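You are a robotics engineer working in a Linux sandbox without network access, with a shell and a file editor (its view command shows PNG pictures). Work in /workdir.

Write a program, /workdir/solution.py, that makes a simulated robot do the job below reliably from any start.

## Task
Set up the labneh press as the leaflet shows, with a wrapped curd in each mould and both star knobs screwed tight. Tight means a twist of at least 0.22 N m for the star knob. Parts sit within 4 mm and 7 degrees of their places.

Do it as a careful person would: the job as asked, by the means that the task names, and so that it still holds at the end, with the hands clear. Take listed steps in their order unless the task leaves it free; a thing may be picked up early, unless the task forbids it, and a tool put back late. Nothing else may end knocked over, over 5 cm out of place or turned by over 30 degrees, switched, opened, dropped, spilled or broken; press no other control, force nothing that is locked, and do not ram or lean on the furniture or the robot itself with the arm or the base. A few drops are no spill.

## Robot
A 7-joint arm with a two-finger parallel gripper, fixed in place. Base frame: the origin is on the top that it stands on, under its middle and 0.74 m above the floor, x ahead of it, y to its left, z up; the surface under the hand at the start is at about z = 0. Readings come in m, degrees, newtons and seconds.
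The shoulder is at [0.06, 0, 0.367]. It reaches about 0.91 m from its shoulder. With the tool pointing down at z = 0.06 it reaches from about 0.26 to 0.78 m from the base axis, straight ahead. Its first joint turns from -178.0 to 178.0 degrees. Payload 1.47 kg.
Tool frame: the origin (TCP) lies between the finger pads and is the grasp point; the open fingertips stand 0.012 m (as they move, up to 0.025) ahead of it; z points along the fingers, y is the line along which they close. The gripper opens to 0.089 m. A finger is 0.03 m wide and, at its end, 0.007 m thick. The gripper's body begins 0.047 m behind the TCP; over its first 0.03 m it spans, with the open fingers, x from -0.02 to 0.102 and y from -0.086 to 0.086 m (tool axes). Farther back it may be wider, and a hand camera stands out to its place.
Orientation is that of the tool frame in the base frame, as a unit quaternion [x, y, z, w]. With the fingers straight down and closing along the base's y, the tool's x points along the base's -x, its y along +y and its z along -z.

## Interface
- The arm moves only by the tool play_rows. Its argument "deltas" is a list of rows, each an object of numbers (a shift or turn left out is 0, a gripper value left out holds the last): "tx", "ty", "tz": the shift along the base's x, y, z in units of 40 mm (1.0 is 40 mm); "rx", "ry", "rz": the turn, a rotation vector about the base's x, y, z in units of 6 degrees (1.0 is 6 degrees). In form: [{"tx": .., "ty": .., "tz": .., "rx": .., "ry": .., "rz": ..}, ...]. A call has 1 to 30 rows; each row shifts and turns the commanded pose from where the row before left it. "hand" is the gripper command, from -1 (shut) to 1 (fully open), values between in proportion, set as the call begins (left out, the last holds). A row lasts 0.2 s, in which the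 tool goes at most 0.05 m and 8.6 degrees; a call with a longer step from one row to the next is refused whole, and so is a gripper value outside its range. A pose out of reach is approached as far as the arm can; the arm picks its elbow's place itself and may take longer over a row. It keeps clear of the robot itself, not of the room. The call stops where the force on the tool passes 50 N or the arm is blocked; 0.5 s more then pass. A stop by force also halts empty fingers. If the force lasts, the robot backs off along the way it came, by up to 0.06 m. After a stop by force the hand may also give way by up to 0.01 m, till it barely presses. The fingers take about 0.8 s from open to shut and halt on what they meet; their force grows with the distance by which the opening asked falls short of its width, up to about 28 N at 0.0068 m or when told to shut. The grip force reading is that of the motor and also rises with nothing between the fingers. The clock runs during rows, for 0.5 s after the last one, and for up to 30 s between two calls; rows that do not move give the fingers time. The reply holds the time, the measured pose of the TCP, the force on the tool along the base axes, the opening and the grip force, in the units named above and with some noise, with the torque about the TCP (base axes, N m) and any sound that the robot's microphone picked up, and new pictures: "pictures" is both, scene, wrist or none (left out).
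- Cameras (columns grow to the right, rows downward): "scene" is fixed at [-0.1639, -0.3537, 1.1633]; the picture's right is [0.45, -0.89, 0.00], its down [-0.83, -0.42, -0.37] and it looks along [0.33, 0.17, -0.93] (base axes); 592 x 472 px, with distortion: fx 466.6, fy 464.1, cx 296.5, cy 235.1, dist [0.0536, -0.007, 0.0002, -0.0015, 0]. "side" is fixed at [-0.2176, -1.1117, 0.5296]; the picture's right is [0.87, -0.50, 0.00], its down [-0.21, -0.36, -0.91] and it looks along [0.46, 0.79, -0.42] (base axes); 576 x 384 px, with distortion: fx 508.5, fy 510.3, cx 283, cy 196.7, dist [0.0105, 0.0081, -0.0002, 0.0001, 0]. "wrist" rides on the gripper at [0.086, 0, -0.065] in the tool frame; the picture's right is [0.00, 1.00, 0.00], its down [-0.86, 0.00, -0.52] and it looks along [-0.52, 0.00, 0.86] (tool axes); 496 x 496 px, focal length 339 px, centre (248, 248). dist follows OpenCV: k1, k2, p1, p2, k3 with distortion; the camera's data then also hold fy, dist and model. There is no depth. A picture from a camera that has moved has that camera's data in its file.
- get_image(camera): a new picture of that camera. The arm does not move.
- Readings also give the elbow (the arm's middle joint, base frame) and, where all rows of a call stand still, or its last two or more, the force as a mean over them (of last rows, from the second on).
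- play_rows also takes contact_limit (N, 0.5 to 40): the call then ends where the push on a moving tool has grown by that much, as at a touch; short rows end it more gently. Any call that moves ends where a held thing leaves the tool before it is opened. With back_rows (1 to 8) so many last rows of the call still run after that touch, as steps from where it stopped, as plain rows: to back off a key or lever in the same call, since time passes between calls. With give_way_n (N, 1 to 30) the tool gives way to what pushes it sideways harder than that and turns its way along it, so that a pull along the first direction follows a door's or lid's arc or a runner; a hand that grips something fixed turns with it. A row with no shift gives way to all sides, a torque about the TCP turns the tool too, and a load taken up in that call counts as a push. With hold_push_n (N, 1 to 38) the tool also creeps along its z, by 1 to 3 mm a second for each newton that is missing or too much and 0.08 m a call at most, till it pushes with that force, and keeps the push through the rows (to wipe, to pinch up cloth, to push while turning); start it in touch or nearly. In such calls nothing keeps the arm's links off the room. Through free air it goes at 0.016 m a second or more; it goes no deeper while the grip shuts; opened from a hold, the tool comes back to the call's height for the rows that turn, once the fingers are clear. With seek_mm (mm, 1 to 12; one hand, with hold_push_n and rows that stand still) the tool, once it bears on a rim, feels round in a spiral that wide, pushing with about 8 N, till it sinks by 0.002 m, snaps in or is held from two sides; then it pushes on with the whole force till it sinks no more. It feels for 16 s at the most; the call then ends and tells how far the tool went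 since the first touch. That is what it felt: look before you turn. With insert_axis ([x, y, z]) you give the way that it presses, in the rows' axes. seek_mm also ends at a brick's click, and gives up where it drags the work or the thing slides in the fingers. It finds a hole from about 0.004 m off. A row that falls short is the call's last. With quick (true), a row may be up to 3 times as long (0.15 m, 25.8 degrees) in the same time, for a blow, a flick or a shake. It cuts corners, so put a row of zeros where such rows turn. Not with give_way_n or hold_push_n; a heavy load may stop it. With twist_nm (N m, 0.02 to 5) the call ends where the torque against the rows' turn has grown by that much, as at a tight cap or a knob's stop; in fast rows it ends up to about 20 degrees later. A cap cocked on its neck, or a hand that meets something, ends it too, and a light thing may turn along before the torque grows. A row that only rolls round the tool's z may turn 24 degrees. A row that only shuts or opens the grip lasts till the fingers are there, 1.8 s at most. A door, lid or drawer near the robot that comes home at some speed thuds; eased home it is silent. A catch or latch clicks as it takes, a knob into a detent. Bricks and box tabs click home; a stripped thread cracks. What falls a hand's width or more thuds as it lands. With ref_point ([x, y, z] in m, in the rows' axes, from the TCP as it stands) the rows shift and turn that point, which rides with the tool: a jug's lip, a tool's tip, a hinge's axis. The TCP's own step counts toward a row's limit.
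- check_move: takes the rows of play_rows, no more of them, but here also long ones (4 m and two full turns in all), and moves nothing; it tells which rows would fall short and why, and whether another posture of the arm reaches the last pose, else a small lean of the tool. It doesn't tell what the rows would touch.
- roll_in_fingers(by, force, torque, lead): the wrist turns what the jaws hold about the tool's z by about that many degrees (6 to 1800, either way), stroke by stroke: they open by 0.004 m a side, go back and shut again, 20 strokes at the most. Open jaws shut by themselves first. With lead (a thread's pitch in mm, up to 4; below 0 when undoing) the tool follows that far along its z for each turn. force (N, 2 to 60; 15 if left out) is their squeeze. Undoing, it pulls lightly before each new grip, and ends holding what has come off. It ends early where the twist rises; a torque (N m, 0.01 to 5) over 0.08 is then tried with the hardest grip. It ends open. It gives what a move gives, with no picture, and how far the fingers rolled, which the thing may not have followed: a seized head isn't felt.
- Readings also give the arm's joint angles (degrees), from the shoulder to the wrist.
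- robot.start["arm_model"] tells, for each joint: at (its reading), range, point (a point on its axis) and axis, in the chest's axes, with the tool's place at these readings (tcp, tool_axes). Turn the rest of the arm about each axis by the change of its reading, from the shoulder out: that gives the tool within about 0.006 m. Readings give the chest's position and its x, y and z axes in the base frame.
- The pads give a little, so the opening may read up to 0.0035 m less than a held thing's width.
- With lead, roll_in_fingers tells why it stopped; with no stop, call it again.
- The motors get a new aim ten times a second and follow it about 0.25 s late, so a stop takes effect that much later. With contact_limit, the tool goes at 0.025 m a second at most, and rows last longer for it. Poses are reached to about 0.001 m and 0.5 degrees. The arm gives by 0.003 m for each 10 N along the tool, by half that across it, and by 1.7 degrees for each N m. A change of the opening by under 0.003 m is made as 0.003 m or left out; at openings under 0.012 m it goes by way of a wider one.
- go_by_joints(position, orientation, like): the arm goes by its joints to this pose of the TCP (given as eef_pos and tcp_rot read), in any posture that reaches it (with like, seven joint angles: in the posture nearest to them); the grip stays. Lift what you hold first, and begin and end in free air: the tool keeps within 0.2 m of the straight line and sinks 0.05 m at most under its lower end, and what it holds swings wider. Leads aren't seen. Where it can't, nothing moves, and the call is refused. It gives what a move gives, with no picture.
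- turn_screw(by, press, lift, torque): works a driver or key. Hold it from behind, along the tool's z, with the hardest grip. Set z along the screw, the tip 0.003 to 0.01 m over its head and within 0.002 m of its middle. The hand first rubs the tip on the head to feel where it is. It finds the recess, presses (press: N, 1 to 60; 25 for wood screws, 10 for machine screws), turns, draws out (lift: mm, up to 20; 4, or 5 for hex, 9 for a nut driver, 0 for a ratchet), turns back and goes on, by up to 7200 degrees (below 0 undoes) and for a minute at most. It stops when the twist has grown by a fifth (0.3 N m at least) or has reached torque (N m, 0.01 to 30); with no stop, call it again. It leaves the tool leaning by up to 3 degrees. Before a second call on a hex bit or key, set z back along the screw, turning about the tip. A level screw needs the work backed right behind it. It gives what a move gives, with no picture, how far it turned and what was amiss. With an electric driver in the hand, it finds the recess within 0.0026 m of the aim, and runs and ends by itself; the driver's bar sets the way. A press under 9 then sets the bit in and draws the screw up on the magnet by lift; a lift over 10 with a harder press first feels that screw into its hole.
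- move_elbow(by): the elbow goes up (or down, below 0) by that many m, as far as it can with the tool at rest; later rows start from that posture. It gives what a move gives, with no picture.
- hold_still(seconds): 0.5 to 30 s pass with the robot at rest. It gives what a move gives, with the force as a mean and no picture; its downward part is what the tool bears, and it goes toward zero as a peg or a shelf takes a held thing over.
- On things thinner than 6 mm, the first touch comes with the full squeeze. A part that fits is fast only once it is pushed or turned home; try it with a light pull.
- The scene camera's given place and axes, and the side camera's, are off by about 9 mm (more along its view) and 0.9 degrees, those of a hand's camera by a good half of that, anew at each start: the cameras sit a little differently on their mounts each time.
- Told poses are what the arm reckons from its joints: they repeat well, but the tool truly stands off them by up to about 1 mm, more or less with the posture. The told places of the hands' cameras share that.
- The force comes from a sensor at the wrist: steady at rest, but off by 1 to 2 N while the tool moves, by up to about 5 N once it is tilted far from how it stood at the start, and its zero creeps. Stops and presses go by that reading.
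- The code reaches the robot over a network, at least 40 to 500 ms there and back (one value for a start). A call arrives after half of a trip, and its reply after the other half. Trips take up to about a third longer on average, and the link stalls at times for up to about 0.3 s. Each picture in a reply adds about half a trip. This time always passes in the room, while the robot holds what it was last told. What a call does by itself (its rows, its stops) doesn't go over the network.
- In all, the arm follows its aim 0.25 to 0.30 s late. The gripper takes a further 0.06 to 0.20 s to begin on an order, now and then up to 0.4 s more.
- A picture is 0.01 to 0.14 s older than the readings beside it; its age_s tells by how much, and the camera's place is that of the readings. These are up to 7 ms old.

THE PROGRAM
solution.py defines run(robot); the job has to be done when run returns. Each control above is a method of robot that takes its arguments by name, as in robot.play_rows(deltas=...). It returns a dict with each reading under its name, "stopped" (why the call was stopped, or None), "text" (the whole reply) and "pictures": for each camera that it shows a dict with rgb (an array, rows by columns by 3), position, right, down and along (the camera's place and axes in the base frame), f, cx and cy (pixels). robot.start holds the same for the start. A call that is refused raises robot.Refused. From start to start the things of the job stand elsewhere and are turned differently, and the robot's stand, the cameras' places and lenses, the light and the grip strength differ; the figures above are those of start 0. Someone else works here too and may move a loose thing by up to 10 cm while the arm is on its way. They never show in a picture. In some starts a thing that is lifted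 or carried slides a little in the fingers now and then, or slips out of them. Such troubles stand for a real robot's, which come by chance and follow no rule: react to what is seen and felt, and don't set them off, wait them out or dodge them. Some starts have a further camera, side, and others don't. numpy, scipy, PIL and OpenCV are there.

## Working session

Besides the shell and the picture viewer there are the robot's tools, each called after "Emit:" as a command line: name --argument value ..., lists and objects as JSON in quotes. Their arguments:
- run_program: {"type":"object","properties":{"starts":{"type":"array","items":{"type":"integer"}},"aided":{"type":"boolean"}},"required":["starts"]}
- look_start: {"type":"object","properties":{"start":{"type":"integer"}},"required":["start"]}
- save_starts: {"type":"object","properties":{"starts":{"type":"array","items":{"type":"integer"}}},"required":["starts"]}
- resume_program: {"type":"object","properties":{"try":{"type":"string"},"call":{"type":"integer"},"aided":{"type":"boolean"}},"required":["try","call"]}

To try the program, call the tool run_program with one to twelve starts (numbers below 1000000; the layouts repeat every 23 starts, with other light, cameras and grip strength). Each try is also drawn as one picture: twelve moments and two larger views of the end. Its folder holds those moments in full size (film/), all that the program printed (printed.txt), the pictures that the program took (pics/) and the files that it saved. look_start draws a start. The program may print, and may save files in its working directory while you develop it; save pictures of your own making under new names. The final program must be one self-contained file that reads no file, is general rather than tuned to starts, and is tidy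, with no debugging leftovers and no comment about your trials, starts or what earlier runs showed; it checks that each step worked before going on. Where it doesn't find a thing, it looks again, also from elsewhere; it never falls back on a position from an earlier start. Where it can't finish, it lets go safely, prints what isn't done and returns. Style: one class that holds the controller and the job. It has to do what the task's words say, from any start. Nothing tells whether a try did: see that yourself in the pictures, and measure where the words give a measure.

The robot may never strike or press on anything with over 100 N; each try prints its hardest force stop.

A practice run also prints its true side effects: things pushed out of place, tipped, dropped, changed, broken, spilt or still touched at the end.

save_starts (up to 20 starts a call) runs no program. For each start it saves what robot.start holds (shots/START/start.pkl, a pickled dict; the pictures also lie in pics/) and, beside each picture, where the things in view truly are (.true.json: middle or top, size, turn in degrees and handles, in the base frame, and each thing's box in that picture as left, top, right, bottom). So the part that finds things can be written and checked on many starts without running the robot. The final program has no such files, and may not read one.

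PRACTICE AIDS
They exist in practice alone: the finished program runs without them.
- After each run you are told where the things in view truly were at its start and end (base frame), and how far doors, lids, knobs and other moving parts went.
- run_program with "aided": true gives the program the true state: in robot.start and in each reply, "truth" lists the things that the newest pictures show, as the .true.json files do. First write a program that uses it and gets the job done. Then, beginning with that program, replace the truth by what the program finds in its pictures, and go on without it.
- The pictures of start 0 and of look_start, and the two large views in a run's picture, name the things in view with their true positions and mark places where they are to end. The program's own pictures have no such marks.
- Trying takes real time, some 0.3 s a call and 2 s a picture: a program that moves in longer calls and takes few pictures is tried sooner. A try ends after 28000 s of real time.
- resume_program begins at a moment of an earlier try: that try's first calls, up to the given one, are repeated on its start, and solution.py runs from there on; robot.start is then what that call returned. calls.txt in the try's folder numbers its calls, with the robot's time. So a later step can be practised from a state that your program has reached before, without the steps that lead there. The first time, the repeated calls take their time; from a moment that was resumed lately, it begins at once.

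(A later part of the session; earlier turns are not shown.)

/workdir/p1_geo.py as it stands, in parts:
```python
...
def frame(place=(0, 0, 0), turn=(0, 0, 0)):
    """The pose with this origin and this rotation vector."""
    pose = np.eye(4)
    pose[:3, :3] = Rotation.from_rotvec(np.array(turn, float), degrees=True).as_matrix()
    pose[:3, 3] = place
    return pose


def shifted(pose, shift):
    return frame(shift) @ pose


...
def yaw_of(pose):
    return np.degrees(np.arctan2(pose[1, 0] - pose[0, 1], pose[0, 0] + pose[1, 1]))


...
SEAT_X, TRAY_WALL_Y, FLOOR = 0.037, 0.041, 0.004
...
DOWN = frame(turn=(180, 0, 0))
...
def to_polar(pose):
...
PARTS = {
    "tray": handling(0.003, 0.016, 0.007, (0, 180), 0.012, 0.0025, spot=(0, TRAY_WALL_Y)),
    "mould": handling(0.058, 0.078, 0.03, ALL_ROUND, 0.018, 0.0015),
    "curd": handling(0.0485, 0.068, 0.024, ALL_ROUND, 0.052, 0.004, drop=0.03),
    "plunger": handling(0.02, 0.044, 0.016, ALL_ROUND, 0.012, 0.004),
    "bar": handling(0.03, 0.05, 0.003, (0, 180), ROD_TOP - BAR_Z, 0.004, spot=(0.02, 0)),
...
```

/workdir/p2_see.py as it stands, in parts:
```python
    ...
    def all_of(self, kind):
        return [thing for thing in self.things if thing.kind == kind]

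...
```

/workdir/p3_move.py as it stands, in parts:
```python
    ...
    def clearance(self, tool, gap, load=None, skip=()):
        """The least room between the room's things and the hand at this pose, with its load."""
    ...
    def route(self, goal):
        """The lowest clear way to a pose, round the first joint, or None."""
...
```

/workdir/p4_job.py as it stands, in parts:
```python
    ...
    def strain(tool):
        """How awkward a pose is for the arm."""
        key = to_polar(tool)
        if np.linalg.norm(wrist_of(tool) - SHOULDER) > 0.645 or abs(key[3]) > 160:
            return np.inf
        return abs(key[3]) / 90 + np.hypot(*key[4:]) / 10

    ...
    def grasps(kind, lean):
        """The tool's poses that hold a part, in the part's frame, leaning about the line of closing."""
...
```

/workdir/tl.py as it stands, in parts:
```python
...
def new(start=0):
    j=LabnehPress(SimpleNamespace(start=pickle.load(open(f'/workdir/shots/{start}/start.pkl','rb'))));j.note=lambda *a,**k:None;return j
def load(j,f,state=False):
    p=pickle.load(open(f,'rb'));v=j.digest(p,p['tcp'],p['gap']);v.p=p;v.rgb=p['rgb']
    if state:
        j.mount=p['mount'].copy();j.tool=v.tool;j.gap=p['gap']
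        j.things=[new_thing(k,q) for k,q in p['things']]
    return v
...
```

```bash
cd /workdir; for s in 0 1 2 3 4 5 6 7; do echo "--- $s"; grep -h -A1 "TROUBLE" runs/016_start$s/log.txt | grep -v '^--\|^  #' | cut -c1-170 | uniq -c | head -12; done; for s in 3 7 5 1; do echo "--- $s"; sed -n '/install curd/,/install plunger/p' runs/016_start$s/log.txt | grep "^  #" | awk '{print $0}' | sed -E 's/ q \[.*//' | grep -v " 0\.[0-2]$" | cut -c1-140; done
```

```text
--- 0
      1 TROUBLE the arm was stopped on its way: stopped in row 24: the held thing left the tool; the commanded pose is now the measured one
      1    truth [([0.399, -0.186, 0.029], 3), ([0.21, 0.003, 0.028], 0)] tool [ 0.3666 -0.2501  0.1219]
      1 TROUBLE the mould does not sit in its place
      1    truth [([0.09, -0.398, 0.056], 0), ([0.157, -0.433, 0.056], 0)] tool [ 0.0906 -0.3975  0.127 ]
      1 TROUBLE a mould is not to be seen
      1 Traceback (most recent call last):
--- 1
      1 TROUBLE lifting the curd: stopped in row 7: the held thing left the tool; the commanded pose is now the measured one
      1    truth [([0.193, -0.16, 0.053], 0), ([0.324, -0.54, 0.02], 0)] tool [ 0.3232 -0.5394  0.0965]
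      1 TROUBLE the place for the plunger is out of reach
      1    truth [([0.186, -0.24, 0.245], 0), ([0.193, -0.161, 0.089], 0)] tool [ 0.186  -0.2394  0.2702]
      1 TROUBLE the bar is not in the fingers
      1    truth [([0.301, 0.269, 0.009], 0)] tool [0.3015 0.2898 0.0284]
      1 TROUBLE lifting the collar: stopped in row 5: the held thing left the tool; the commanded pose is now the measured one
      1    truth [([0.302, -0.177, 0.005], 0), ([0.389, -0.132, 0.005], 0)] tool [ 0.3004 -0.1767  0.0736]
      1 TROUBLE the place for the knob is out of reach
      1    truth [([0.22, -0.552, 0.011], 0), ([0.159, -0.252, 0.25], 0)] tool [ 0.159  -0.2515  0.2704]
      1 TROUBLE the knob is out of reach
      1    truth [([0.22, -0.552, 0.011], 0), ([0.074, -0.401, 0.011], 0)] tool [ 0.0739 -0.4008  0.0706]
--- 2
      1 TROUBLE the fingers met something at the tray
      1    truth [([0.445, -0.23, 0.01], 0)] tool [ 0.4498 -0.1907  0.0337]
      1 TROUBLE the fingers met something at the tray
      1    truth [([0.445, -0.23, 0.01], 0)] tool [ 0.4511 -0.1915  0.0343]
      1 TROUBLE the place for the collar is out of reach
      1    truth [([0.2, -0.32, 0.129], 0), ([0.05, -0.269, 0.248], 1)] tool [ 0.0494 -0.2693  0.2699]
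      1 TROUBLE the place for the collar is out of reach
      1    truth [([0.2, -0.32, 0.129], 0), ([0.049, -0.27, 0.248], 0)] tool [ 0.049  -0.27    0.2698]
      1 TROUBLE the place for the collar is out of reach
      1    truth [([0.2, -0.32, 0.129], 0), ([0.049, -0.27, 0.248], 0)] tool [ 0.0494 -0.2696  0.2697]
      1 TROUBLE the place for the collar is out of reach
      1    truth [([0.2, -0.32, 0.129], 0), ([0.05, -0.27, 0.247], 1)] tool [ 0.0496 -0.2699  0.2701]
--- 3
      1 TROUBLE the mould is not where it was
      1    truth [([0.502, 0.108, 0.028], 0), ([0.217, 0.133, 0.056], 0)] tool [0.4642 0.1977 0.1118]
--- 4
      1 TROUBLE the fingers met something at the tray
      1    truth [([0.517, -0.147, 0.01], 0)] tool [ 0.5092 -0.107   0.0333]
      1 TROUBLE the place for the mould is out of reach
      1    truth [([0.099, -0.298, 0.056], 0), ([0.145, -0.256, 0.246], 0)] tool [ 0.145  -0.2558  0.2702]
      1 TROUBLE the mould is out of reach
      1    truth [([0.099, -0.298, 0.056], 0), ([0.076, -0.501, 0.028], 0)] tool [ 0.0693 -0.2703  0.27  ]
      1 TROUBLE the place for the mould is out of reach
      1    truth [([0.099, -0.298, 0.056], 0), ([0.145, -0.257, 0.246], 0)] tool [ 0.1453 -0.256   0.2699]
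      1 TROUBLE the mould is out of reach
      1    truth [([0.099, -0.298, 0.056], 0), ([0.077, -0.501, 0.028], 0)] tool [ 0.0696 -0.2697  0.2699]
      1 TROUBLE the place for the mould is out of reach
      1    truth [([0.099, -0.298, 0.056], 0), ([0.145, -0.256, 0.246], 0)] tool [ 0.145  -0.2553  0.2696]
--- 5
      1 TROUBLE the place for the curd is out of reach
      1    truth [([0.154, -0.62, 0.02], 0), ([0.1, -0.267, 0.242], 1)] tool [ 0.0997 -0.2668  0.2704]
      1 TROUBLE the curd is out of reach
      1    truth [([0.154, -0.62, 0.02], 0), ([0.325, -0.141, 0.02], 0)] tool [ 0.1008 -0.2664  0.2692]
      1 TROUBLE the place for the curd is out of reach
      1    truth [([0.1, -0.267, 0.242], 1), ([0.325, -0.141, 0.02], 0)] tool [ 0.1    -0.2671  0.2703]
      1 TROUBLE the curd is not in the fingers
      1    truth [([0.457, -0.211, 0.02], 0), ([0.26, -0.136, 0.02], 0)] tool [ 0.3242 -0.1398  0.0473]
      1 TROUBLE the place for the bar is out of reach
      1    truth [([0.083, -0.25, 0.251], 0)] tool [ 0.0844 -0.2691  0.2698]
      1 TROUBLE the place for the knob is out of reach
      1    truth [([0.15, -0.256, 0.25], 1), ([0.038, -0.521, 0.011], 0)] tool [ 0.1497 -0.2547  0.2699]
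--- 6
      1 TROUBLE the arm was stopped on its way: stopped in row 9: the held thing left the tool; the commanded pose is now the measured one
      1    truth [([0.273, -0.228, 0.024], 90), ([0.415, 0.025, 0.053], 0)] tool [ 0.366  -0.1691  0.1353]
      1 TROUBLE the curd is not where it was
      1    truth [([0.273, -0.228, 0.024], 90), ([0.415, 0.025, 0.053], 0)] tool [ 0.269  -0.229   0.1074]
      1 TROUBLE the curd is not where it was
      1    truth [([0.273, -0.228, 0.024], 90), ([0.415, 0.025, 0.053], 0)] tool [ 0.2708 -0.2283  0.1077]
      1 TROUBLE the curd is not where it was
      1    truth [([0.273, -0.228, 0.024], 90), ([0.415, 0.025, 0.053], 0)] tool [ 0.2705 -0.2288  0.1074]
      1 TROUBLE the curd is not where it was
      1    truth [([0.273, -0.228, 0.024], 90), ([0.415, 0.025, 0.053], 0)] tool [ 0.2703 -0.2289  0.1069]
      1 TROUBLE the curd is not where it was
      1    truth [([0.273, -0.228, 0.024], 90), ([0.415, 0.025, 0.053], 0)] tool [ 0.2706 -0.2291  0.1077]
--- 7
      1 TROUBLE the plunger is not where it was
      1    truth [([0.551, 0.111, 0.017], 0), ([0.703, -0.064, 0.017], 0)] tool [ 0.6507 -0.0065  0.1021]
--- 3
  #144 t269 play1 {'hand': -0.08988764044943809} [0.419, -0.2826, 0.0482] F [-0.3, 0.7, 2.2] g 0.0405 7.4
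  #145 t270 play1 {'pictures': 'wrist'} [0.419, -0.2825, 0.0475] F [-0.2, 0.1, 0.2] g 0.0423 1.0
  #146 t272 play8  [0.4191, -0.2823, 0.0967] F [-0.4, 0.3, -0.6] g 0.0399 2.3
  #148 t279 play24  [0.2164, 0.133, 0.1519] F [-0.7, 0.4, -0.9] g 0.0399 1.6
  #149 t280 play1 {'pictures': 'wrist'} [0.2166, 0.1331, 0.152] F [-0.3, 0.5, -0.6] g 0.0399 2.2
  #150 t282 play4  [0.2164, 0.1329, 0.1381] F [-0.6, 0.0, -0.3] g 0.0399 2.0
  #151 t284 play4  [0.2172, 0.1325, 0.1375] F [-0.5, 0.1, -0.7] g 0.0399 2.5
  #152 t287 play12 {'contact_limit': 5} [0.2172, 0.132, 0.1113] F [-0.3, 0.2, -0.4] g 0.0399 1.9
  #157 check row 15, 16, 17, 18, 19, 20 (row 15: the arm would meet the robot's body; short by 0.019 m and 5.0 degrees; another posture of t
  #172 t322 play1 {'hand': -0.08988764044943809} [0.2481, -0.2391, 0.051] F [0.1, -0.1, 1.0] g 0.0432 5.6
  #173 t323 play1 {'pictures': 'wrist'} [0.2481, -0.2391, 0.0513] F [0.1, -0.2, 1.2] g 0.0405 2.5
  #174 t326 play8  [0.2585, -0.2472, 0.0996] F [-0.3, -0.1, -0.8] g 0.0405 2.3
  #176 t331 play11  [0.2722, -0.3382, 0.0768] F [-0.4, 0.1, -0.6] g 0.0405 2.3
  #177 t331 play1 {'pictures': 'wrist'} [0.2722, -0.3383, 0.0768] F [-0.3, 0.0, -0.5] g 0.0405 2.4
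  #178 t333 play4  [0.2711, -0.3391, 0.058] F [-0.3, 0.0, -0.7] g 0.0405 2.1
  #179 t335 play11 {'contact_limit': 4} [0.2723, -0.3388, 0.0469] F [-0.3, 0.2, -0.4] g 0.0405 2.3
  #188 t348 play1 {'hand': -0.08988764044943809} [0.271, -0.3408, 0.0479] F [0.0, 0.3, 1.8] g 0.0411 2.5
  #189 t349 play1 {'pictures': 'wrist'} [0.2709, -0.3408, 0.0479] F [0.1, 0.3, 2.0] g 0.0411 1.9
  #190 t352 play8  [0.2715, -0.3413, 0.0969] F [-0.5, 0.1, -0.6] g 0.0408 1.5
  #192 t358 play23  [0.2453, 0.0609, 0.1514] F [-0.3, 0.3, -0.8] g 0.0408 1.6
  #193 t358 play1 {'pictures': 'wrist'} [0.2455, 0.0609, 0.1514] F [-0.4, 0.3, -0.7] g 0.0408 2.1
  #194 t360 play4  [0.2457, 0.0625, 0.1361] F [-0.3, 0.4, -0.4] g 0.0408 2.4
  #195 t361 play4  [0.2457, 0.0633, 0.1358] F [-0.3, 0.1, -0.6] g 0.0408 2.0
  #196 t364 play12 {'contact_limit': 5} [0.2456, 0.0636, 0.1096] F [-0.4, 0.2, -0.3] g 0.0408 1.6
--- 7
  #136 t277 play1 {'pictures': 'wrist'} [0.1308, -0.2458, 0.048] F [-0.7, -0.1, 1.3] g 0.0409 1.5
  #137 t280 play8  [0.1297, -0.2452, 0.0974] F [-0.5, 0.0, -0.4] g 0.0409 1.6
  #139 t286 play21  [0.529, -0.0597, 0.1514] F [-0.6, 0.2, 0.1] g 0.0409 1.6
  #140 t287 play1 {'pictures': 'wrist'} [0.5289, -0.0599, 0.1514] F [-0.8, 0.1, -0.1] g 0.0409 1.6
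  #141 t288 play4  [0.5282, -0.06, 0.136] F [-0.7, 0.2, 0.0] g 0.0409 1.8
  #142 t291 play12 {'contact_limit': 5} [0.5284, -0.0598, 0.11] F [-0.6, 0.1, 0.1] g 0.0409 1.3
  #152 t310 play1 {'hand': -0.08988764044943809} [0.3133, 0.0199, 0.0476] F [-0.8, 0.2, 0.9] g 0.0415 3.8
  #153 t311 play1 {'pictures': 'wrist'} [0.3133, 0.0199, 0.0476] F [-0.7, 0.3, 1.0] g 0.0415 3.5
  #154 t313 play8  [0.3124, 0.0197, 0.0969] F [-0.6, 0.3, -0.4] g 0.0415 3.3
  #156 t320 play20  [0.5846, -0.1122, 0.1526] F [-0.6, 0.3, -0.2] g 0.0415 3.5
  #157 t321 play1 {'pictures': 'wrist'} [0.5845, -0.1123, 0.1526] F [-0.7, 0.1, -0.3] g 0.0415 3.2
  #158 t322 play4  [0.5839, -0.1114, 0.1365] F [-0.7, 0.2, -0.1] g 0.0415 4.1
  #159 t325 play12 {'contact_limit': 5} [0.5846, -0.1111, 0.1107] F [-0.8, 0.5, -0.1] g 0.0415 3.8
--- 5
  #138 t329 play1 {'hand': -0.08988764044943809} [0.4227, -0.4775, 0.0487] F [0.2, 0.2, 2.3] g 0.0422 3.3
  #139 t330 play1 {'pictures': 'wrist'} [0.4227, -0.4775, 0.0487] F [0.2, -0.2, 2.9] g 0.0422 3.3
  #140 t333 play8  [0.4231, -0.477, 0.0964] F [-0.2, 0.4, -0.7] g 0.0422 3.2
  #142 t338 play18  [0.0996, -0.2667, 0.2698] F [-0.1, 0.1, -0.5] g 0.0422 2.6
  #145 t340 play4  [0.1002, -0.2676, 0.2706] F [0.0, 0.2, -0.5] g 0.0422 2.5
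  #148 t343 play4  [0.0997, -0.2668, 0.2704] F [0.1, 0.0, -0.5] g 0.0422 2.2
  #151 t346 play4  [0.0997, -0.2668, 0.2704] F [-0.1, 0.2, -0.5] g 0.0422 2.1
  #153 t352 play15  [0.3238, -0.1402, 0.0779] F [0.0, 0.3, -0.5] g 0.0422 2.7
  #154 t353 play1 {'pictures': 'wrist'} [0.3238, -0.1403, 0.0779] F [-0.1, 0.2, -0.4] g 0.0422 2.8
  #155 t355 play4  [0.3252, -0.1408, 0.0598] F [0.0, 0.2, -0.4] g 0.0422 2.3
  #156 t357 play11 {'contact_limit': 4} [0.324, -0.14, 0.0484] F [0.0, 0.2, -0.4] g 0.0422 2.5
  #182 t410 play1 {'hand': -0.08988764044943809} [0.1547, -0.62, 0.0485] F [-0.6, -0.3, 1.9] g 0.0426 3.4
  #183 t411 play1 {'pictures': 'wrist'} [0.1547, -0.6199, 0.0485] F [-0.9, -0.9, 2.6] g 0.0426 3.6
  #184 t414 play8  [0.1547, -0.6192, 0.0963] F [-0.2, 0.1, -0.3] g 0.0422 3.4
  #186 t419 play15  [0.0993, -0.2678, 0.27] F [-0.1, 0.2, -0.4] g 0.0422 3.2
  #189 t421 play4  [0.1, -0.2671, 0.2706] F [-0.1, 0.0, -0.6] g 0.0422 3.4
  #192 t424 play4  [0.1, -0.2671, 0.2703] F [-0.1, 0.2, -0.7] g 0.0422 3.3
  #195 t426 play4  [0.1, -0.2671, 0.2703] F [-0.2, 0.0, -0.7] g 0.0422 3.0
  #197 t434 play19  [0.4569, -0.2118, 0.0772] F [-0.3, 0.3, -0.5] g 0.0422 2.9
  #198 t435 play1 {'pictures': 'wrist'} [0.4569, -0.2119, 0.0773] F [0.0, 0.0, -0.6] g 0.0422 2.7
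  #199 t437 play4  [0.4577, -0.211, 0.0595] F [-0.3, 0.3, -0.4] g 0.0422 2.8
  #200 t439 play11 {'contact_limit': 4} [0.4573, -0.2105, 0.0475] F [-0.2, 0.0, -0.7] g 0.0422 3.0
  #234 t506 play1 {'hand': -0.08988764044943809} [0.2606, -0.1353, 0.0481] F [-0.5, 0.1, 2.3] g 0.0426 3.1
  #235 t507 play1 {'pictures': 'wrist'} [0.2606, -0.1353, 0.0481] F [-0.4, 0.1, 2.7] g 0.0426 3.3
  #236 t510 play8  [0.2597, -0.136, 0.096] F [-0.5, 0.0, -0.8] g 0.0422 2.8
  #238 t514 play12  [0.1038, -0.2899, 0.1513] F [-0.1, 0.3, -0.6] g 0.0422 2.6
  #239 t516 play1 {'pictures': 'wrist'} [0.1038, -0.2898, 0.1513] F [-0.2, 0.5, -0.9] g 0.0422 2.3
  #240 t518 play4  [0.1025, -0.2904, 0.136] F [-0.3, 0.3, -0.7] g 0.0422 2.7
  #241 t521 play12 {'contact_limit': 5} [0.1019, -0.2906, 0.1086] F [-0.2, 0.3, -0.8] g 0.0422 2.7
  #251 t543 play1 {'hand': -0.08988764044943809} [0.4575, -0.2104, 0.0495] F [-0.5, 0.5, 2.5] g 0.0426 3.4
  #252 t544 play1 {'pictures': 'wrist'} [0.4575, -0.2104, 0.0495] F [-0.6, 0.1, 2.5] g 0.0426 3.2
  #253 t547 play7  [0.4562, -0.2102, 0.096] F [-0.3, 0.5, -0.9] g 0.0422 3.0
  #255 t554 play22  [0.0273, -0.2793, 0.1525] F [-0.4, 0.3, -0.8] g 0.0422 3.1
  #256 t555 play1 {'pictures': 'wrist'} [0.0272, -0.2794, 0.1525] F [-0.4, 0.2, -0.8] g 0.0422 3.5
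  #257 t557 play4  [0.0267, -0.2789, 0.1372] F [-0.4, 0.4, -0.9] g 0.0422 2.8
  #258 t559 play4  [0.0274, -0.2796, 0.1369] F [-0.4, 0.2, -0.7] g 0.0422 2.9
  #259 t562 play12 {'contact_limit': 5} [0.0275, -0.2799, 0.1109] F [-0.4, 0.2, -0.4] g 0.0422 2.8
--- 1
  #113 t262 play1 {'hand': -0.08988764044943809} [0.336, -0.0209, 0.0478] F [-0.5, -0.3, 3.1] g 0.042 4.4
  #114 t263 play1 {'pictures': 'wrist'} [0.336, -0.0209, 0.0478] F [-0.5, -0.3, 2.9] g 0.042 4.2
  #115 t266 play8  [0.3354, -0.0205, 0.0966] F [-0.7, -0.2, -1.1] g 0.0416 3.0
  #117 t272 play13  [0.192, -0.1623, 0.1519] F [-0.2, -0.8, -1.1] g 0.0416 3.7
  #118 t273 play1 {'pictures': 'wrist'} [0.1921, -0.1623, 0.1519] F [-0.2, -0.6, -1.1] g 0.0416 4.0
  #119 t276 play4  [0.1928, -0.1605, 0.1369] F [-0.3, 0.0, -0.5] g 0.0416 3.7
  #120 t278 play4  [0.1932, -0.1613, 0.1364] F [-0.1, -0.3, -0.6] g 0.0416 3.8
  #121 t280 play4  [0.192, -0.1609, 0.1363] F [0.1, -0.2, -0.8] g 0.0416 3.8
  #122 t283 play12 {'contact_limit': 5} [0.1934, -0.1608, 0.1106] F [-0.5, -0.3, -1.0] g 0.0416 3.5
  #138 t318 play1 {'pictures': 'wrist'} [0.3372, -0.4714, 0.1091] F [-0.7, -0.6, -0.2] g 0.0677 0.3
  #141 t324 play1 {'hand': -0.08988764044943809} [0.3338, -0.45, 0.053] F [-0.4, -1.3, 1.1] g 0.042 4.2
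  #142 t326 play1 {'pictures': 'wrist'} [0.3339, -0.45, 0.053] F [-0.4, -1.6, 1.5] g 0.042 3.7
  #143 t328 play8  [0.3364, -0.4674, 0.0978] F [-0.4, -0.2, -0.8] g 0.042 3.0
  #145 t334 play10  [0.3232, -0.5393, 0.0783] F [-0.1, -0.5, -0.8] g 0.042 2.8
  #146 t335 play1 {'pictures': 'wrist'} [0.3232, -0.5393, 0.0784] F [-0.1, -0.5, -0.8] g 0.042 3.5
  #147 t337 play4  [0.3238, -0.5402, 0.0594] F [-0.2, -0.5, -1.1] g 0.042 3.3
  #148 t339 play11 {'contact_limit': 4} [0.3237, -0.5402, 0.0478] F [0.0, 0.0, -0.4] g 0.042 3.2
  #157 t356 play1 {'hand': -0.08988764044943809} [0.3232, -0.5392, 0.0479] F [-0.2, -0.7, 2.3] g 0.0423 3.9
  #158 t357 play1 {'pictures': 'wrist'} [0.3232, -0.5392, 0.0479] F [-0.1, -0.8, 2.7] g 0.0423 3.3
  #180 t402 play1 {'hand': -0.08988764044943809} [0.325, -0.5397, 0.0486] F [-0.2, -0.8, 1.7] g 0.042 3.2
  #181 t403 play1 {'pictures': 'wrist'} [0.325, -0.5397, 0.0486] F [0.0, -1.3, 2.3] g 0.042 3.0
  #182 t406 play8  [0.3237, -0.5389, 0.0961] F [0.3, -0.4, -0.9] g 0.042 2.5
  #184 t413 play18  [0.184, -0.2347, 0.1527] F [0.1, -0.5, -0.9] g 0.042 3.3
  #185 t414 play1 {'pictures': 'wrist'} [0.184, -0.2348, 0.1527] F [0.0, -0.4, -0.8] g 0.042 2.8
  #186 t416 play4  [0.1845, -0.2359, 0.1367] F [-0.5, 0.1, -0.9] g 0.042 3.0
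  #187 t420 play12 {'contact_limit': 5} [0.1848, -0.2359, 0.111] F [-0.3, -0.6, -0.8] g 0.042 3.0
```

```bash
cd /workdir && sed -n '/#140 /,/#182 /p' runs/016_start5/log.txt | sed -E "s/\{'joints allow[^}]*\}//; s/F \[[^]]*\]//" | cut -c1-200; sed -n '141,152p' runs/016_start5/calls.txt | cut -c1-330
```

```text
  #140 t333 play8  [0.4231, -0.477, 0.0964]  g 0.0422 3.2 q [76, -91, -93, 90, -91, 87, 46] 
  #142 t338 play18  [0.0996, -0.2667, 0.2698]  g 0.0422 2.6 q [0, -93, -58, 152, -62, 107, 58] 
  #145 t340 play4  [0.1002, -0.2676, 0.2706]  g 0.0422 2.5 q [1, -92, -57, 152, -62, 107, 58] 
  #148 t343 play4  [0.0997, -0.2668, 0.2704]  g 0.0422 2.2 q [0, -93, -57, 152, -61, 107, 58] 
TROUBLE the place for the curd is out of reach
   truth [([0.154, -0.62, 0.02], 0), ([0.1, -0.267, 0.242], 1)] tool [ 0.0997 -0.2668  0.2704]
  #151 t346 play4  [0.0997, -0.2668, 0.2704]  g 0.0422 2.1 q [0, -93, -57, 152, -61, 107, 58] 
  #153 t352 play15  [0.3238, -0.1402, 0.0779]  g 0.0422 2.7 q [52, -88, -99, 155, -98, 84, 57] 
  #154 t353 play1 {'pictures': 'wrist'} [0.3238, -0.1403, 0.0779]  g 0.0422 2.8 q [52, -88, -99, 155, -98, 84, 57] 
view 33
   supports 0.72 0.72 [-0.1 -0.   0.1]
held curd [ 0.324  -0.1408  0.0298] yaw -29.6 tilt 0.2 q 0.72 err [0.  0.2 0.8] true tilt 0 yaw 161.0
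   slide [-0.08 -0.    0.09] [0.   0.05 0.  ]
  #155 t355 play4  [0.3252, -0.1408, 0.0598]  g 0.0422 2.3 q [53, -88, -103, 154, -101, 83, 58] 
  #156 t357 play11 {'contact_limit': 4} [0.324, -0.14, 0.0484]  g 0.0422 2.5 q [53, -88, -105, 154, -103, 82, 58] {'stopped': 'stopped in row 6: the force on the tool changed by as much as was aske', 
  #157 t359 play1 {'hand': 0.3595505617977528} [0.324, -0.1402, 0.0484]  g 0.0608 0.1 q [53, -88, -105, 154, -103, 82, 58] 
  #158 t361 play6  [0.3248, -0.1403, 0.089]  g 0.0608 0.1 q [52, -88, -97, 156, -95, 85, 58] 
  #159 t362 play1 {'hand': 0.5280898876404496} [0.3248, -0.1403, 0.0889]  g 0.068 0.0 q [52, -88, -97, 156, -95, 85, 58] 
  #161 t368 play14  [0.1008, -0.2664, 0.2692]  g 0.068 0.0 q [0, -91, -58, 153, -61, 105, 57] 
TROUBLE the curd is out of reach
   truth [([0.154, -0.62, 0.02], 0), ([0.325, -0.141, 0.02], 0)] tool [ 0.1008 -0.2664  0.2692]
  #164 t370 play1 {'hand': 0.5280898876404496} [0.1009, -0.2664, 0.2692]  g 0.068 0.1 q [0, -91, -58, 153, -61, 105, 57] 
  #165 t372 play5  [0.101, -0.2666, 0.3098]  g 0.068 0.0 q [2, -88, -51, 148, -55, 107, 57] 
  #166 t373 play1 {'hand': 1.0} [0.1009, -0.2666, 0.3097]  g 0.0889 0.0 q [2, -88, -51, 148, -55, 107, 57] 
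  #168 t377 play13  [0.1507, -0.5865, 0.2653]  g 0.0889 0.0 q [28, -87, -79, 118, -104, 78, 49] 
  #169 t378 play1 {'pictures': 'wrist'} [0.1507, -0.5865, 0.2653]  g 0.0889 0.1 q [28, -86, -79, 118, -104, 78, 49] 
view 34
  #171 t384 play20  [0.0657, -0.6717, 0.248]  g 0.0889 0.0 q [57, -80, -83, 59, -86, 101, 88] 
  #172 t385 play1 {'pictures': 'wrist'} [0.0658, -0.6717, 0.248]  g 0.0889 0.0 q [57, -80, -83, 59, -86, 101, 88] 
view 35
  #174 t393 play28  [0.2562, -0.6405, 0.2476]  g 0.0889 0.2 q [73, -81, -81, 60, -87, 102, -35] 
  #175 t394 play1 {'pictures': 'wrist'} [0.2564, -0.6405, 0.2476]  g 0.0889 0.0 q [73, -81, -81, 60, -87, 102, -35] 
view 36
  #176 t396 play1 {'hand': 0.5280898876404496} [0.2563, -0.6405, 0.2476]  g 0.068 0.0 q [73, -81, -81, 60, -87, 102, -35] 
  #178 t402 play16  [0.1538, -0.6203, 0.1077]  g 0.068 0.1 q [52, -93, -88, 81, -94, 92, 28] 
  #179 t403 play1 {'pictures': 'wrist'} [0.1539, -0.6203, 0.1077]  g 0.068 0.1 q [52, -93, -88, 81, -94, 92, 28] 
view 37
hover curd [ 0.1545 -0.6198 -0.    ] yaw 0.0 tilt 0.0 q 0.73 err [ 0.5  0.2 -0. ] true tilt 0 yaw -92.0
  #180 t405 play5  [0.1546, -0.6197, 0.0731]  g 0.068 0.1 q [52, -97, -90, 81, -97, 89, 28] 
  #181 t408 play9 {'contact_limit': 6} [0.1544, -0.6198, 0.0475]  g 0.068 0.1 q [53, -98, -92, 80, -98, 87, 28] 
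  #182 t410 play1 {'hand': -0.08988764044943809} [0.1547, -0.62, 0.0485]  g 0.0426 3.4 q [53, -98, -92, 80, -98, 87, 28] 
141 333.6 s check_move
142 338.1 s play_rows
143 338.8 s check_move
144 340.5 s play_rows
145 341.3 s check_move
146 343.0 s play_rows
147 343.8 s get_image
148 345.8 s play_rows
149 348.1 s check_move
150 352.1 s play_rows
151 353.2 s play_rows
152 355.2 s play_rows
```

```bash
cd /workdir && grep "^  #\|====" runs/016_start5/log.txt | sed -E "s/\{'joints allow[^}]*\}//; s/F \[[^]]*\] g [0-9.]+ [0-9.]+//" | grep -v "play1 \|play4 " | sed -n '16,75p' | cut -c1-210
```

```text
  #39 check row 6, 7, 8 (row 6: the arm would meet the robot's body; short by 0.002 m and 5.0 degrees; no clear posture reaches the last pose from here; it does with the tool turned by [-15.0, 0.0, 0.0] degrees
  #41 t86 play23  [0.069, -0.3717, 0.2425]  q [-76, -12, -13, 144, -4, 47, 3] 
  #44 t91 play11  [0.1368, -0.3338, 0.2414]  q [-67, -18, -10, 150, -4, 48, -40] 
  #47 t98 play16  [0.1341, -0.2077, 0.2331]  q [-25, -77, -46, 173, -52, 77, -65] 
  #50 t103 play11  [0.1494, -0.2103, 0.2295]  q [-24, -87, -45, 181, -63, 78, -22] 
==== install tray state 51
  #54 t122 play18  [0.3204, -0.1395, 0.0917]  q [60, -36, -103, 157, -71, 38, 46] 
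  #56 t125 play5  [0.319, -0.14, 0.0546]  q [71, -40, -117, 155, -84, 35, 54] 
  #57 t127 play8 {'contact_limit': 6} [0.3184, -0.14, 0.032]  q [75, -44, -123, 152, -91, 36, 58] 
  #60 t133 play8  [0.3194, -0.1405, 0.0821]  q [63, -36, -107, 157, -74, 36, 48] 
  #62 t140 play23  [0.0601, -0.3247, 0.0878]  q [-3, -70, -99, 150, -87, 68, -28] 
  #67 t150 play12 {'contact_limit': 5} [0.0605, -0.3256, 0.056]  q [0, -71, -106, 149, -93, 65, -26] {'stopped': 'stopped in row 8: the force on the tool changed by as much as was aske', 'joints allow': [200.0,
  #69 t154 play6  [0.0602, -0.3243, 0.098]  q [-4, -68, -97, 151, -85, 67, -28] 
==== install mould state 70
  #73 t166 play30  [0.2712, 0.2871, 0.1218]  q [144, -66, -94, 145, -79, 68, 39] 
  #74 t168 play7  [0.1824, 0.3383, 0.1115]  q [161, -67, -96, 145, -81, 67, 48] 
  #76 t172 play5  [0.1821, 0.3388, 0.0876]  q [163, -68, -101, 144, -85, 65, 49] 
  #77 t175 play11 {'contact_limit': 6} [0.1817, 0.3395, 0.0517]  q [167, -70, -108, 142, -90, 63, 51] 
  #80 t181 play8  [0.1824, 0.3382, 0.102]  q [162, -67, -98, 144, -82, 67, 48] 
  #82 t192 play30  [0.2371, -0.2473, 0.2269]  q [29, -90, -68, 151, -71, 101, 31] 
  #83 t195 play12  [0.1032, -0.2882, 0.1174]  q [-4, -96, -90, 157, -92, 95, 25] 
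  #88 t205 play13 {'contact_limit': 5} [0.1033, -0.29, 0.08]  q [-4, -95, -98, 156, -100, 92, 25] {'stopped': 'stopped in row 9: the force on the tool changed by as much as was aske', 'joints allow': [150.0, -2
  #90 t208 play6  [0.1029, -0.2903, 0.1279]  q [-3, -95, -88, 157, -90, 96, 26] 
==== install mould state 91
  #93 check row 21, 22, 23 (row 21: joint 4 at its end (1 is at the shoulder); short by 0.019 m and 0.0 degrees; no clear posture reaches the last pose from here; it does with the tool turned by [-15.0, 0.0, 0.
  #94 check row 21, 22, 23 (row 21: joint 4 at its end (1 is at the shoulder); short by 0.019 m and 0.0 degrees; no clear posture reaches the last pose from here; it does with the tool turned by [-13.0, 8.0, 0.
  #95 check row 21, 22, 23 (row 21: the arm would meet the robot's body; short by 0.024 m and 0.0 degrees; another posture of the arm reaches the last pose)
  #97 t223 play26  [0.1905, 0.0546, 0.1141]  q [66, -75, -87, 178, -76, 81, 62] 
  #99 t226 play5  [0.1846, 0.0548, 0.0894]  q [68, -72, -96, 179, -84, 77, 64] 
  #100 t229 play11 {'contact_limit': 6} [0.1774, 0.0551, 0.0546]  q [75, -69, -111, 177, -97, 72, 67] 
  #103 t235 play8  [0.1877, 0.0541, 0.1026]  q [68, -73, -91, 178, -79, 78, 63] 
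  #105 t242 play15  [0.3478, -0.0823, 0.0848]  q [74, -74, -99, 146, -79, 79, 51] 
  #108 t247 play11 {'contact_limit': 4} [0.3474, -0.082, 0.0548]  q [76, -76, -104, 145, -84, 77, 52] {'stopped': 'stopped in row 6: the force on the tool changed by as much as was aske', 'joints allow': [120.0
  #110 t251 play6  [0.3474, -0.0823, 0.0944]  q [74, -74, -97, 146, -77, 80, 51] 
  #113 t256 play5  [0.3482, -0.0828, 0.112]  q [64, -74, -93, 156, -85, 74, 54] 
  #115 t260 play5  [0.3482, -0.082, 0.0874]  q [66, -74, -98, 155, -90, 72, 55] 
  #116 t263 play11 {'contact_limit': 6} [0.3484, -0.082, 0.0518]  q [69, -76, -106, 154, -98, 70, 56] 
  #119 t269 play8  [0.3484, -0.0821, 0.1008]  q [64, -74, -95, 156, -88, 73, 54] 
  #121 t277 play24  [0.0291, -0.2799, 0.1175]  q [-21, -94, -90, 159, -92, 94, -5] 
  #126 t287 play14 {'contact_limit': 5} [0.029, -0.2802, 0.0824]  q [-21, -93, -99, 159, -99, 90, -5] {'stopped': 'stopped in row 9: the force on the tool changed by as much as was aske', 'joints allow': [180.0
  #127 t288 play7 {'contact_limit': 5} [0.0291, -0.28, 0.0823]  q [-21, -93, -99, 159, -99, 90, -5] {'stopped': 'stopped in row 3: the force on the tool changed by as much as was aske', 'joints allow': [180.0, 
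  #128 t306 play3 {'hold_push_n': 6, 'seek_mm': 4, 'insert_axis': [0, 0, -1]} [0.0254, -0.2784, 0.08]  q [-22, -89, -100, 159, -99, 85, -10] 
  #130 t310 play6  [0.0247, -0.2766, 0.1259]  q [-23, -89, -89, 160, -88, 89, -10] 
==== install curd state 131
  #134 t321 play20  [0.4232, -0.4784, 0.1069]  q [75, -90, -92, 90, -90, 88, 45] 
  #136 t324 play5  [0.4228, -0.478, 0.0734]  q [76, -92, -95, 89, -92, 85, 45] 
  #137 t327 play9 {'contact_limit': 6} [0.4225, -0.4773, 0.048]  q [76, -94, -97, 88, -94, 83, 45] 
  #140 t333 play8  [0.4231, -0.477, 0.0964]  q [76, -91, -93, 90, -91, 87, 46] 
  #142 t338 play18  [0.0996, -0.2667, 0.2698]  q [0, -93, -58, 152, -62, 107, 58] 
  #153 t352 play15  [0.3238, -0.1402, 0.0779]  q [52, -88, -99, 155, -98, 84, 57] 
  #156 t357 play11 {'contact_limit': 4} [0.324, -0.14, 0.0484]  q [53, -88, -105, 154, -103, 82, 58] {'stopped': 'stopped in row 6: the force on the tool changed by as much as was aske', 'joints allow': [120.0,
  #158 t361 play6  [0.3248, -0.1403, 0.089]  q [52, -88, -97, 156, -95, 85, 58] 
  #161 t368 play14  [0.1008, -0.2664, 0.2692]  q [0, -91, -58, 153, -61, 105, 57] 
  #165 t372 play5  [0.101, -0.2666, 0.3098]  q [2, -88, -51, 148, -55, 107, 57] 
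  #168 t377 play13  [0.1507, -0.5865, 0.2653]  q [28, -87, -79, 118, -104, 78, 49] 
  #171 t384 play20  [0.0657, -0.6717, 0.248]  q [57, -80, -83, 59, -86, 101, 88] 
  #174 t393 play28  [0.2562, -0.6405, 0.2476]  q [73, -81, -81, 60, -87, 102, -35] 
  #178 t402 play16  [0.1538, -0.6203, 0.1077]  q [52, -93, -88, 81, -94, 92, 28] 
  #180 t405 play5  [0.1546, -0.6197, 0.0731]  q [52, -97, -90, 81, -97, 89, 28] 
  #181 t408 play9 {'contact_limit': 6} [0.1544, -0.6198, 0.0475]  q [53, -98, -92, 80, -98, 87, 28] 
```

```bash
cd /workdir && cat kin.py; cat > a.py <<'E'
from tl import *
import glob
j=new(5);f=sorted(glob.glob('runs/016_start5/state*_rec.pkl'))[0];print(f);S=pickle.load(open(f,'rb'));j.__dict__.update(S)
j.reply={'joint angles':[0, -93, -57, 152, -61, 107, 58]}
m=[t for t in j.all_of('mould')];thing=j.held;part=PARTS['curd'];print([t.pose[:3,3] for t in m])
for mm in m:
  for yaw in range(0,360,45):
    goal=mm.pose@frame((0,0,FLOOR+part.drop),(0,0,yaw));tool=goal@np.linalg.inv(thing.in_hand)
    wide=max(j.gap,part.width)+.012;rise=part.rise-part.drop
    rooms=[j.clearance(shifted(tool,(0,0,z)),g) for z in (0,rise) for g in (j.gap,wide)]
    print(yaw,to_polar(tool).round(2),round(j.strain(tool),2),np.round(rooms,4), round(j.clearance(shifted(tool,(0,0,rise+.02)),j.gap,thing),4), (j.route(shifted(tool,(0,0,rise+.02))) is not None) if min(rooms)>0 else '')
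E
python3 a.py
```

```text
import numpy as np
from scipy.spatial.transform import Rotation as Rot
def rot(axis,deg):
    x,y,z=axis; a=np.radians(deg); K=np.array([[0,-z,y],[z,0,-x],[-y,x,0]])
    return np.eye(3)+np.sin(a)*K+(1-np.cos(a))*K@K
class Kin:
    def __init__(s,start):
        m=start['arm_model']; s.at=np.array(m['at']); s.rng=np.array(m['range'])
        c=np.array(start['chest position'])
        s.pt=np.array(m['point'])+c; s.ax=np.array(m['axis']); s.ax/=np.linalg.norm(s.ax,axis=1)[:,None]
        s.tcp=np.array(m['tcp'])+c; s.R0=np.array(m['tool_axes']).T
    def fk(s,q):
        R=np.eye(3);t=np.zeros(3);P=[];A=[]
        for i in range(7):
            p=R@s.pt[i]+t;a=R@s.ax[i];P.append(p);A.append(a)
            Q=rot(a,q[i]-s.at[i]);R=Q@R;t=Q@(t-p)+p
        return R@s.tcp+t,R@s.R0,np.array(P),np.array(A)
runs/016_start5/state149_rec.pkl
[array([ 0.1029, -0.2893,  0.0274]), array([ 0.0263, -0.2785,  0.0281])]
0 [  0.29 -81.57   0.11  29.53  -0.22  -0.14] 0.35 [0.0017 0.0045 0.0237 0.0239] 0.02 True
45 [  0.29 -81.65   0.11  74.61  -0.05  -0.25] 0.85 [0.0017 0.0045 0.0237 0.0265] 0.02 True
90 [  0.29 -81.67   0.11 119.63   0.14  -0.21] 1.35 [0.0017 0.0045 0.0237 0.0236] 0.02 True
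135 [  0.29 -81.63   0.11 164.59   0.25  -0.05] inf [0.0017 0.001  0.0187 0.0139] 0.02 True
180 [   0.29  -81.54    0.11 -150.5     0.22    0.14] 1.7 [0.0017 0.0045 0.0234 0.0229] 0.02 True
225 [   0.29  -81.46    0.11 -105.58    0.05    0.25] 1.2 [0.0017 0.0045 0.0237 0.0265] 0.02 True
270 [  0.29 -81.44   0.11 -60.6   -0.14   0.22] 0.7 [0.0017 0.0045 0.0229 0.0224] 0.02 True
315 [  0.29 -81.49   0.11 -15.55  -0.25   0.05] 0.2 [0.0017 0.0003 0.0182 0.0133] 0.02 True
0 [  0.28 -96.97   0.11  59.81  -0.12  -0.23] 0.69 [0.0017 0.0045 0.0237 0.0265] 0.02 True
45 [  0.28 -97.01   0.11 104.86   0.08  -0.24] 1.19 [0.0017 0.0045 0.0237 0.0265] 0.02 True
90 [  0.28 -96.99   0.11 149.83   0.23  -0.12] 1.69 [0.0017 0.0045 0.0145 0.0123] 0.02 True
135 [   0.28  -96.9     0.11 -165.25    0.24    0.08] inf [ 0.0017 -0.0023  0.0149  0.0103] 0.02 
180 [   0.28  -96.81    0.11 -120.34    0.12    0.23] 1.36 [0.0017 0.0045 0.0237 0.0265] 0.02 True
225 [  0.28 -96.77   0.11 -75.38  -0.08   0.24] 0.86 [0.0017 0.0045 0.0237 0.0265] 0.02 True
270 [  0.28 -96.79   0.11 -30.36  -0.23   0.12] 0.36 [0.0017 0.0045 0.0156 0.0135] 0.02 True
315 [  0.28 -96.88   0.11  14.72  -0.24  -0.08] 0.19 [ 0.0017 -0.001   0.0155  0.0111] 0.02 
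```

```bash
cd /workdir && grep -n "check" runs/016_start2/log.txt | cut -c1-260 | head -14; grep -A22 "install collar" runs/016_start2/log.txt | grep "^  #" | tail -12 | sed -E "s/\{'joints allow[^}]*\}//; s/F \[[^]]*\]//" | cut -c1-200; grep -c . runs/016_start2/calls.txt; grep "go_by" runs/016_start*/calls.txt | head; cat runs/013_start2/log.txt | cut -c1-260 | head -30
```

```text
30:  #31 check row 22, 23, 24 (row 22: joint 2, 4 at its end (1 is at the shoulder); short by 0.026 m and 6.0 degrees; another posture of the arm reaches the last pose)
38:  #39 check row 2, 3, 4, 5, 6, 7, 8 (row 2: the arm would meet the robot's body; short by 0.002 m and 4.0 degrees; another posture of the arm reaches the last pose)
48:  #49 check row 8 (row 8: joint 2, 4 at its end (1 is at the shoulder); short by 0.002 m and 4.0 degrees; another posture of the arm reaches the last pose)
439:  #266 check row 20 (row 20: the arm would meet the robot's body; short by 0.047 m and 0.0 degrees; another posture of the arm reaches the last pose)
440:  #267 check row 21 (row 21: the arm would meet the robot's body; short by 0.046 m and 0.0 degrees; another posture of the arm reaches the last pose)
441:  #268 check row 20 (row 20: the arm would meet the robot's body; short by 0.049 m and 0.0 degrees; another posture of the arm reaches the last pose)
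442:  #269 check row 23 (row 23: the arm would meet the robot's body; short by 0.043 m and 0.0 degrees; another posture of the arm reaches the last pose)
443:  #270 check row 20 (row 20: the arm would meet the robot's body; short by 0.04 m and 0.0 degrees; another posture of the arm reaches the last pose)
444:  #271 check row 26 (row 26: the arm would meet the robot's body; short by 0.049 m and 0.0 degrees; another posture of the arm reaches the last pose)
445:  #272 check row 20 (row 20: the arm would meet the robot's body; short by 0.04 m and 0.0 degrees; another posture of the arm reaches the last pose)
446:  #273 check row 15 (row 15: the arm would meet the robot's body; short by 0.046 m and 0.0 degrees; another posture of the arm reaches the last pose)
476:  #301 check row 10 (row 10: the arm would meet the robot's body; short by 0.044 m and 0.0 degrees; another posture of the arm reaches the last pose)
477:  #302 check row 10 (row 10: the arm would meet the robot's body; short by 0.044 m and 0.0 degrees; another posture of the arm reaches the last pose)
478:  #303 check row 10 (row 10: the arm would meet the robot's body; short by 0.043 m and 0.0 degrees; another posture of the arm reaches the last pose)
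  #263 t482 play1 {'hand': -1.0} [0.4251, -0.4017, 0.0274]  g 0.0218 21.5 q [75, -83, -109, 103, -87, 70, -4] 
  #264 t483 play1 {'pictures': 'wrist'} [0.4251, -0.4017, 0.0274]  g 0.0218 20.4 q [75, -83, -109, 103, -87, 70, -4] 
  #265 t485 play8  [0.4249, -0.401, 0.0774]  g 0.0218 20.8 q [73, -78, -105, 105, -82, 73, -5] 
  #266 check row 20 (row 20: the arm would meet the robot's body; short by 0.047 m and 0.0 degrees; another posture of the arm reaches the last pose)
  #267 check row 21 (row 21: the arm would meet the robot's body; short by 0.046 m and 0.0 degrees; another posture of the arm reaches the last pose)
  #268 check row 20 (row 20: the arm would meet the robot's body; short by 0.049 m and 0.0 degrees; another posture of the arm reaches the last pose)
  #269 check row 23 (row 23: the arm would meet the robot's body; short by 0.043 m and 0.0 degrees; another posture of the arm reaches the last pose)
  #270 check row 20 (row 20: the arm would meet the robot's body; short by 0.04 m and 0.0 degrees; another posture of the arm reaches the last pose)
  #271 check row 26 (row 26: the arm would meet the robot's body; short by 0.049 m and 0.0 degrees; another posture of the arm reaches the last pose)
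  #272 check row 20 (row 20: the arm would meet the robot's body; short by 0.04 m and 0.0 degrees; another posture of the arm reaches the last pose)
  #273 check row 15 (row 15: the arm would meet the robot's body; short by 0.046 m and 0.0 degrees; another posture of the arm reaches the last pose)
  #275 t496 play20  [0.0488, -0.2697, 0.27]  g 0.0218 20.9 q [-23, -74, -56, 154, -53, 90, 48] 
503
runs/016_start1/calls.txt:70 164.9 s go_by_joints
runs/016_start3/calls.txt:100 185.6 s go_by_joints
runs/016_start5/calls.txt:199 452.4 s go_by_joints
runs/016_start5/calls.txt:398 874.5 s go_by_joints
runs/016_start7/calls.txt:90 178.3 s go_by_joints
rod 0.18393861419364077 -92.22318300334719
  #2 t5 play21  [0.2577, -0.3254, 0.3598] F [-0.1, -0.1, 0.2] g 0.0887 0.1 q [-47, -19, -10, 130, -4, 68, 3] {'joints allow': [180.0, -230.0]}
  #3 t6 play1 {'hand': -0.1910112359550562} [0.2577, -0.3254, 0.3597] F [0.2, 0.1, -0.3] g 0.036 0.0 q [-47, -19, -10, 130, -4, 68, 3] {'joints allow': [180.0, -230.0]}
  #5 t10 play12  [0.0488, -0.2796, 0.2202] F [-0.4, -0.5, 0.5] g 0.036 0.1 q [-76, -30, -17, 163, -12, 47, 9] {'joints allow': [220.0, -10.0]}
[0.0199, 0.097, 0.646] [(-90, 'row 14 (row 14'), (-45, 'row 8 (row 8: '), (0, "row 4 (row 4: the arm would meet the robot's body; short by 0.043 m and 0.0 degrees; another posture of the arm reaches the last pose)"), (45, 'row 8 (row 8: '), (90, 'row 14 (row 1
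  #6 t12 move0 {'by': -0.04} [0.0486, -0.2796, 0.2211] F [-0.2, 0.1, 0.0] g 0.036 0.0 q [-140, -43, 50, 160, 39, 57, -30] 
[0.22, 0.079, 0.605] [(-90, 'row 14 (row 14'), (-45, 'row 8 (row 8: '), (0, "row 4 (row 4: the arm would meet the robot's body; short by 0.043 m and 0.0 degrees; another posture of the arm reaches the last pose)"), (45, 'row 8 (row 8: '), (90, 'row 14 (row 14'
  #7 t13 move0 {'by': -0.04} [0.0485, -0.2794, 0.2207] F [-0.7, 0.2, 0.1] g 0.036 0.1 q [-152, -54, 60, 159, 50, 66, -40] 
[0.277, 0.064, 0.5599] [(-90, 'row 14 (row 14'), (-45, 'row 8 (row 8: '), (0, "row 4 (row 4: the arm would meet the robot's body; short by 0.043 m and 0.0 degrees; another posture of the arm reaches the last pose)"), (45, 'row 8 (row 8: '), (90, 'row 14 (row 1
  #8 t15 move0 {'by': -0.04} [0.0485, -0.2793, 0.2206] F [-0.2, 0.4, 0.0] g 0.036 0.0 q [-157, -62, 64, 158, 56, 74, -45] 
[0.3071, 0.0521, 0.524] [(-90, 'row 14 (row 14'), (-45, 'row 8 (row 8: '), (0, "row 4 (row 4: the arm would meet the robot's body; short by 0.043 m and 0.0 degrees; another posture of the arm reaches the last pose)"), (45, 'row 8 (row 8: '), (90, 'row 14 (row 
  #9 t16 move0 {'by': -0.04} [0.0487, -0.2793, 0.2206] F [-0.3, 0.2, 0.2] g 0.036 0.1 q [-162, -72, 66, 157, 61, 82, -49] 
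[0.333, 0.036, 0.4801] [(-90, 'row 14 (row 14'), (-45, 'row 8 (row 8: '), (0, "row 4 (row 4: the arm would meet the robot's body; short by 0.043 m and 0.0 degrees; another posture of the arm reaches the last pose)"), (45, 'row 8 (row 8: '), (90, 'row 14 (row 1
  #10 t18 move0 {'by': -0.04} [0.0486, -0.2793, 0.2207] F [0.0, 0.1, -0.1] g 0.036 0.0 q [-166, -78, 67, 156, 64, 88, -52] 
[0.3459, 0.0239, 0.4472] [(-90, 'row 14 (row 14'), (-45, 'row 8 (row 8: '), (0, "row 4 (row 4: the arm would meet the robot's body; short by 0.043 m and 0.0 degrees; another posture of the arm reaches the last pose)"), (45, 'row 8 (row 8: '), (90, 'row 14 (row
  #11 t19 move0 {'by': -0.04} [0.0487, -0.2793, 0.2206] F [-0.4, 0.1, -0.2] g 0.036 0.1 q [-168, -84, 68, 156, 67, 94, -54] 
[0.354, 0.0111, 0.415] [(-90, 'row 14 (row 14'), (-45, 'row 8 (row 8: '), (0, "row 4 (row 4: the arm would meet the robot's body; short by 0.043 m and 0.0 degrees; another posture of the arm reaches the last pose)"), (45, 'row 8 (row 8: '), (90, 'row 14 (row 1
```

```bash
cd /workdir && cat > a.py <<'E'
from tl import *
import glob
j=new(5);f=sorted(glob.glob('runs/016_start5/state*_rec.pkl'))[1];print(f);S=pickle.load(open(f,'rb'));j.__dict__.update(S)
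j.reply={'joint angles':[52, -88, -97, 156, -95, 85, 58]}
j.tool=frame((.3248,-.1403,.0889),(0,0,-29.6))@DOWN;j.gap=.068
print(to_polar(j.tool), j.clearance(j.tool,j.gap))
for t in j.things: print(t.kind,t.pose[:3,3],yaw_of(t.pose))
print(j.table)
t=[t for t in j.all_of('curd') if t.pose[1,3]<-.5][0]
for g in j.grasps('curd',0)[::3]:
    tool=t.pose@g; print(to_polar(tool).round(2), j.strain(tool), j.clearance(tool,.068,skip=[t]), j.clearance(tool@frame((0,0,-.06)),.068), j.route(tool@frame((0,0,-.06))) is not None)
E
python3 a.py
```

```text
runs/016_start5/state162_rec.pkl
[  0.2997 -27.9162   0.0889  -1.6838  -0.       0.    ] 0.029410205144336447
leaflet [ 0.526   0.1991 -0.    ] -88.14420328881081
base [ 0.066  -0.2841 -0.    ] 172.42859350544168
mould [ 0.1029 -0.2893  0.0274] -52.19452932021879
bar [ 0.2535  0.1199 -0.    ] 88.41657316633872
collar [ 0.2489 -0.6159  0.    ] -6.280762426852125e-20
plunger [ 0.4674 -0.3406 -0.    ] -5.248266507794264e-19
collar [ 0.1355 -0.4272 -0.    ] 1.2226090656479035e-18
plunger [0.35   0.1534 0.    ] -8.799465924154731e-21
slate [ 0.3023 -0.4658 -0.    ] 90.03347697340105
mould [ 0.0263 -0.2785  0.0281] -37.30806390474101
curd [ 0.3249 -0.1408  0.    ] -30.00000000000003
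tray [ 0.066  -0.2845  0.0241] 172.69193609525897
curd [ 0.1551 -0.621   0.    ] 8.436111127776482e-19
knob [ 0.2937 -0.316  -0.    ] 19.390539087227292
knob [ 0.0389 -0.5221 -0.    ] -12.995038493217764
[[ 0.62  -0.77 ]
 [ 0.65  -0.75 ]
 [ 0.645 -0.01 ]
 [ 0.505  0.45 ]
 [-0.055  0.445]
 [-0.175  0.285]
 [-0.17  -0.77 ]]
[  0.63 -81.29   0.05  81.29  -0.    -0.  ] 0.9032380589890212 0.05 0.04785372414146607 True
[  0.63 -81.29   0.05 126.29   0.    -0.  ] 1.4032380589890212 0.047965380205272384 0.04785372414146607 True
[  0.63 -81.29   0.05 171.29   0.    -0.  ] inf 0.04225454239382115 0.04785372414146607 True
[   0.63  -81.29    0.05 -143.71    0.      0.  ] 1.596761941010979 0.044658498845119105 0.04785372414146607 True
[  0.63 -81.29   0.05 -98.71   0.     0.  ] 1.0967619410109788 0.05 0.04785372414146607 True
[  0.63 -81.29   0.05 -53.71  -0.     0.  ] 0.5967619410109789 0.047965380205272384 0.04785372414146607 True
[  0.63 -81.29   0.05  -8.71  -0.     0.  ] 0.096761941010979 0.04225454239382115 0.04785372414146607 True
[  0.63 -81.29   0.05  36.29  -0.    -0.  ] 0.40323805898902104 0.044658498845119105 0.04785372414146607 True
```

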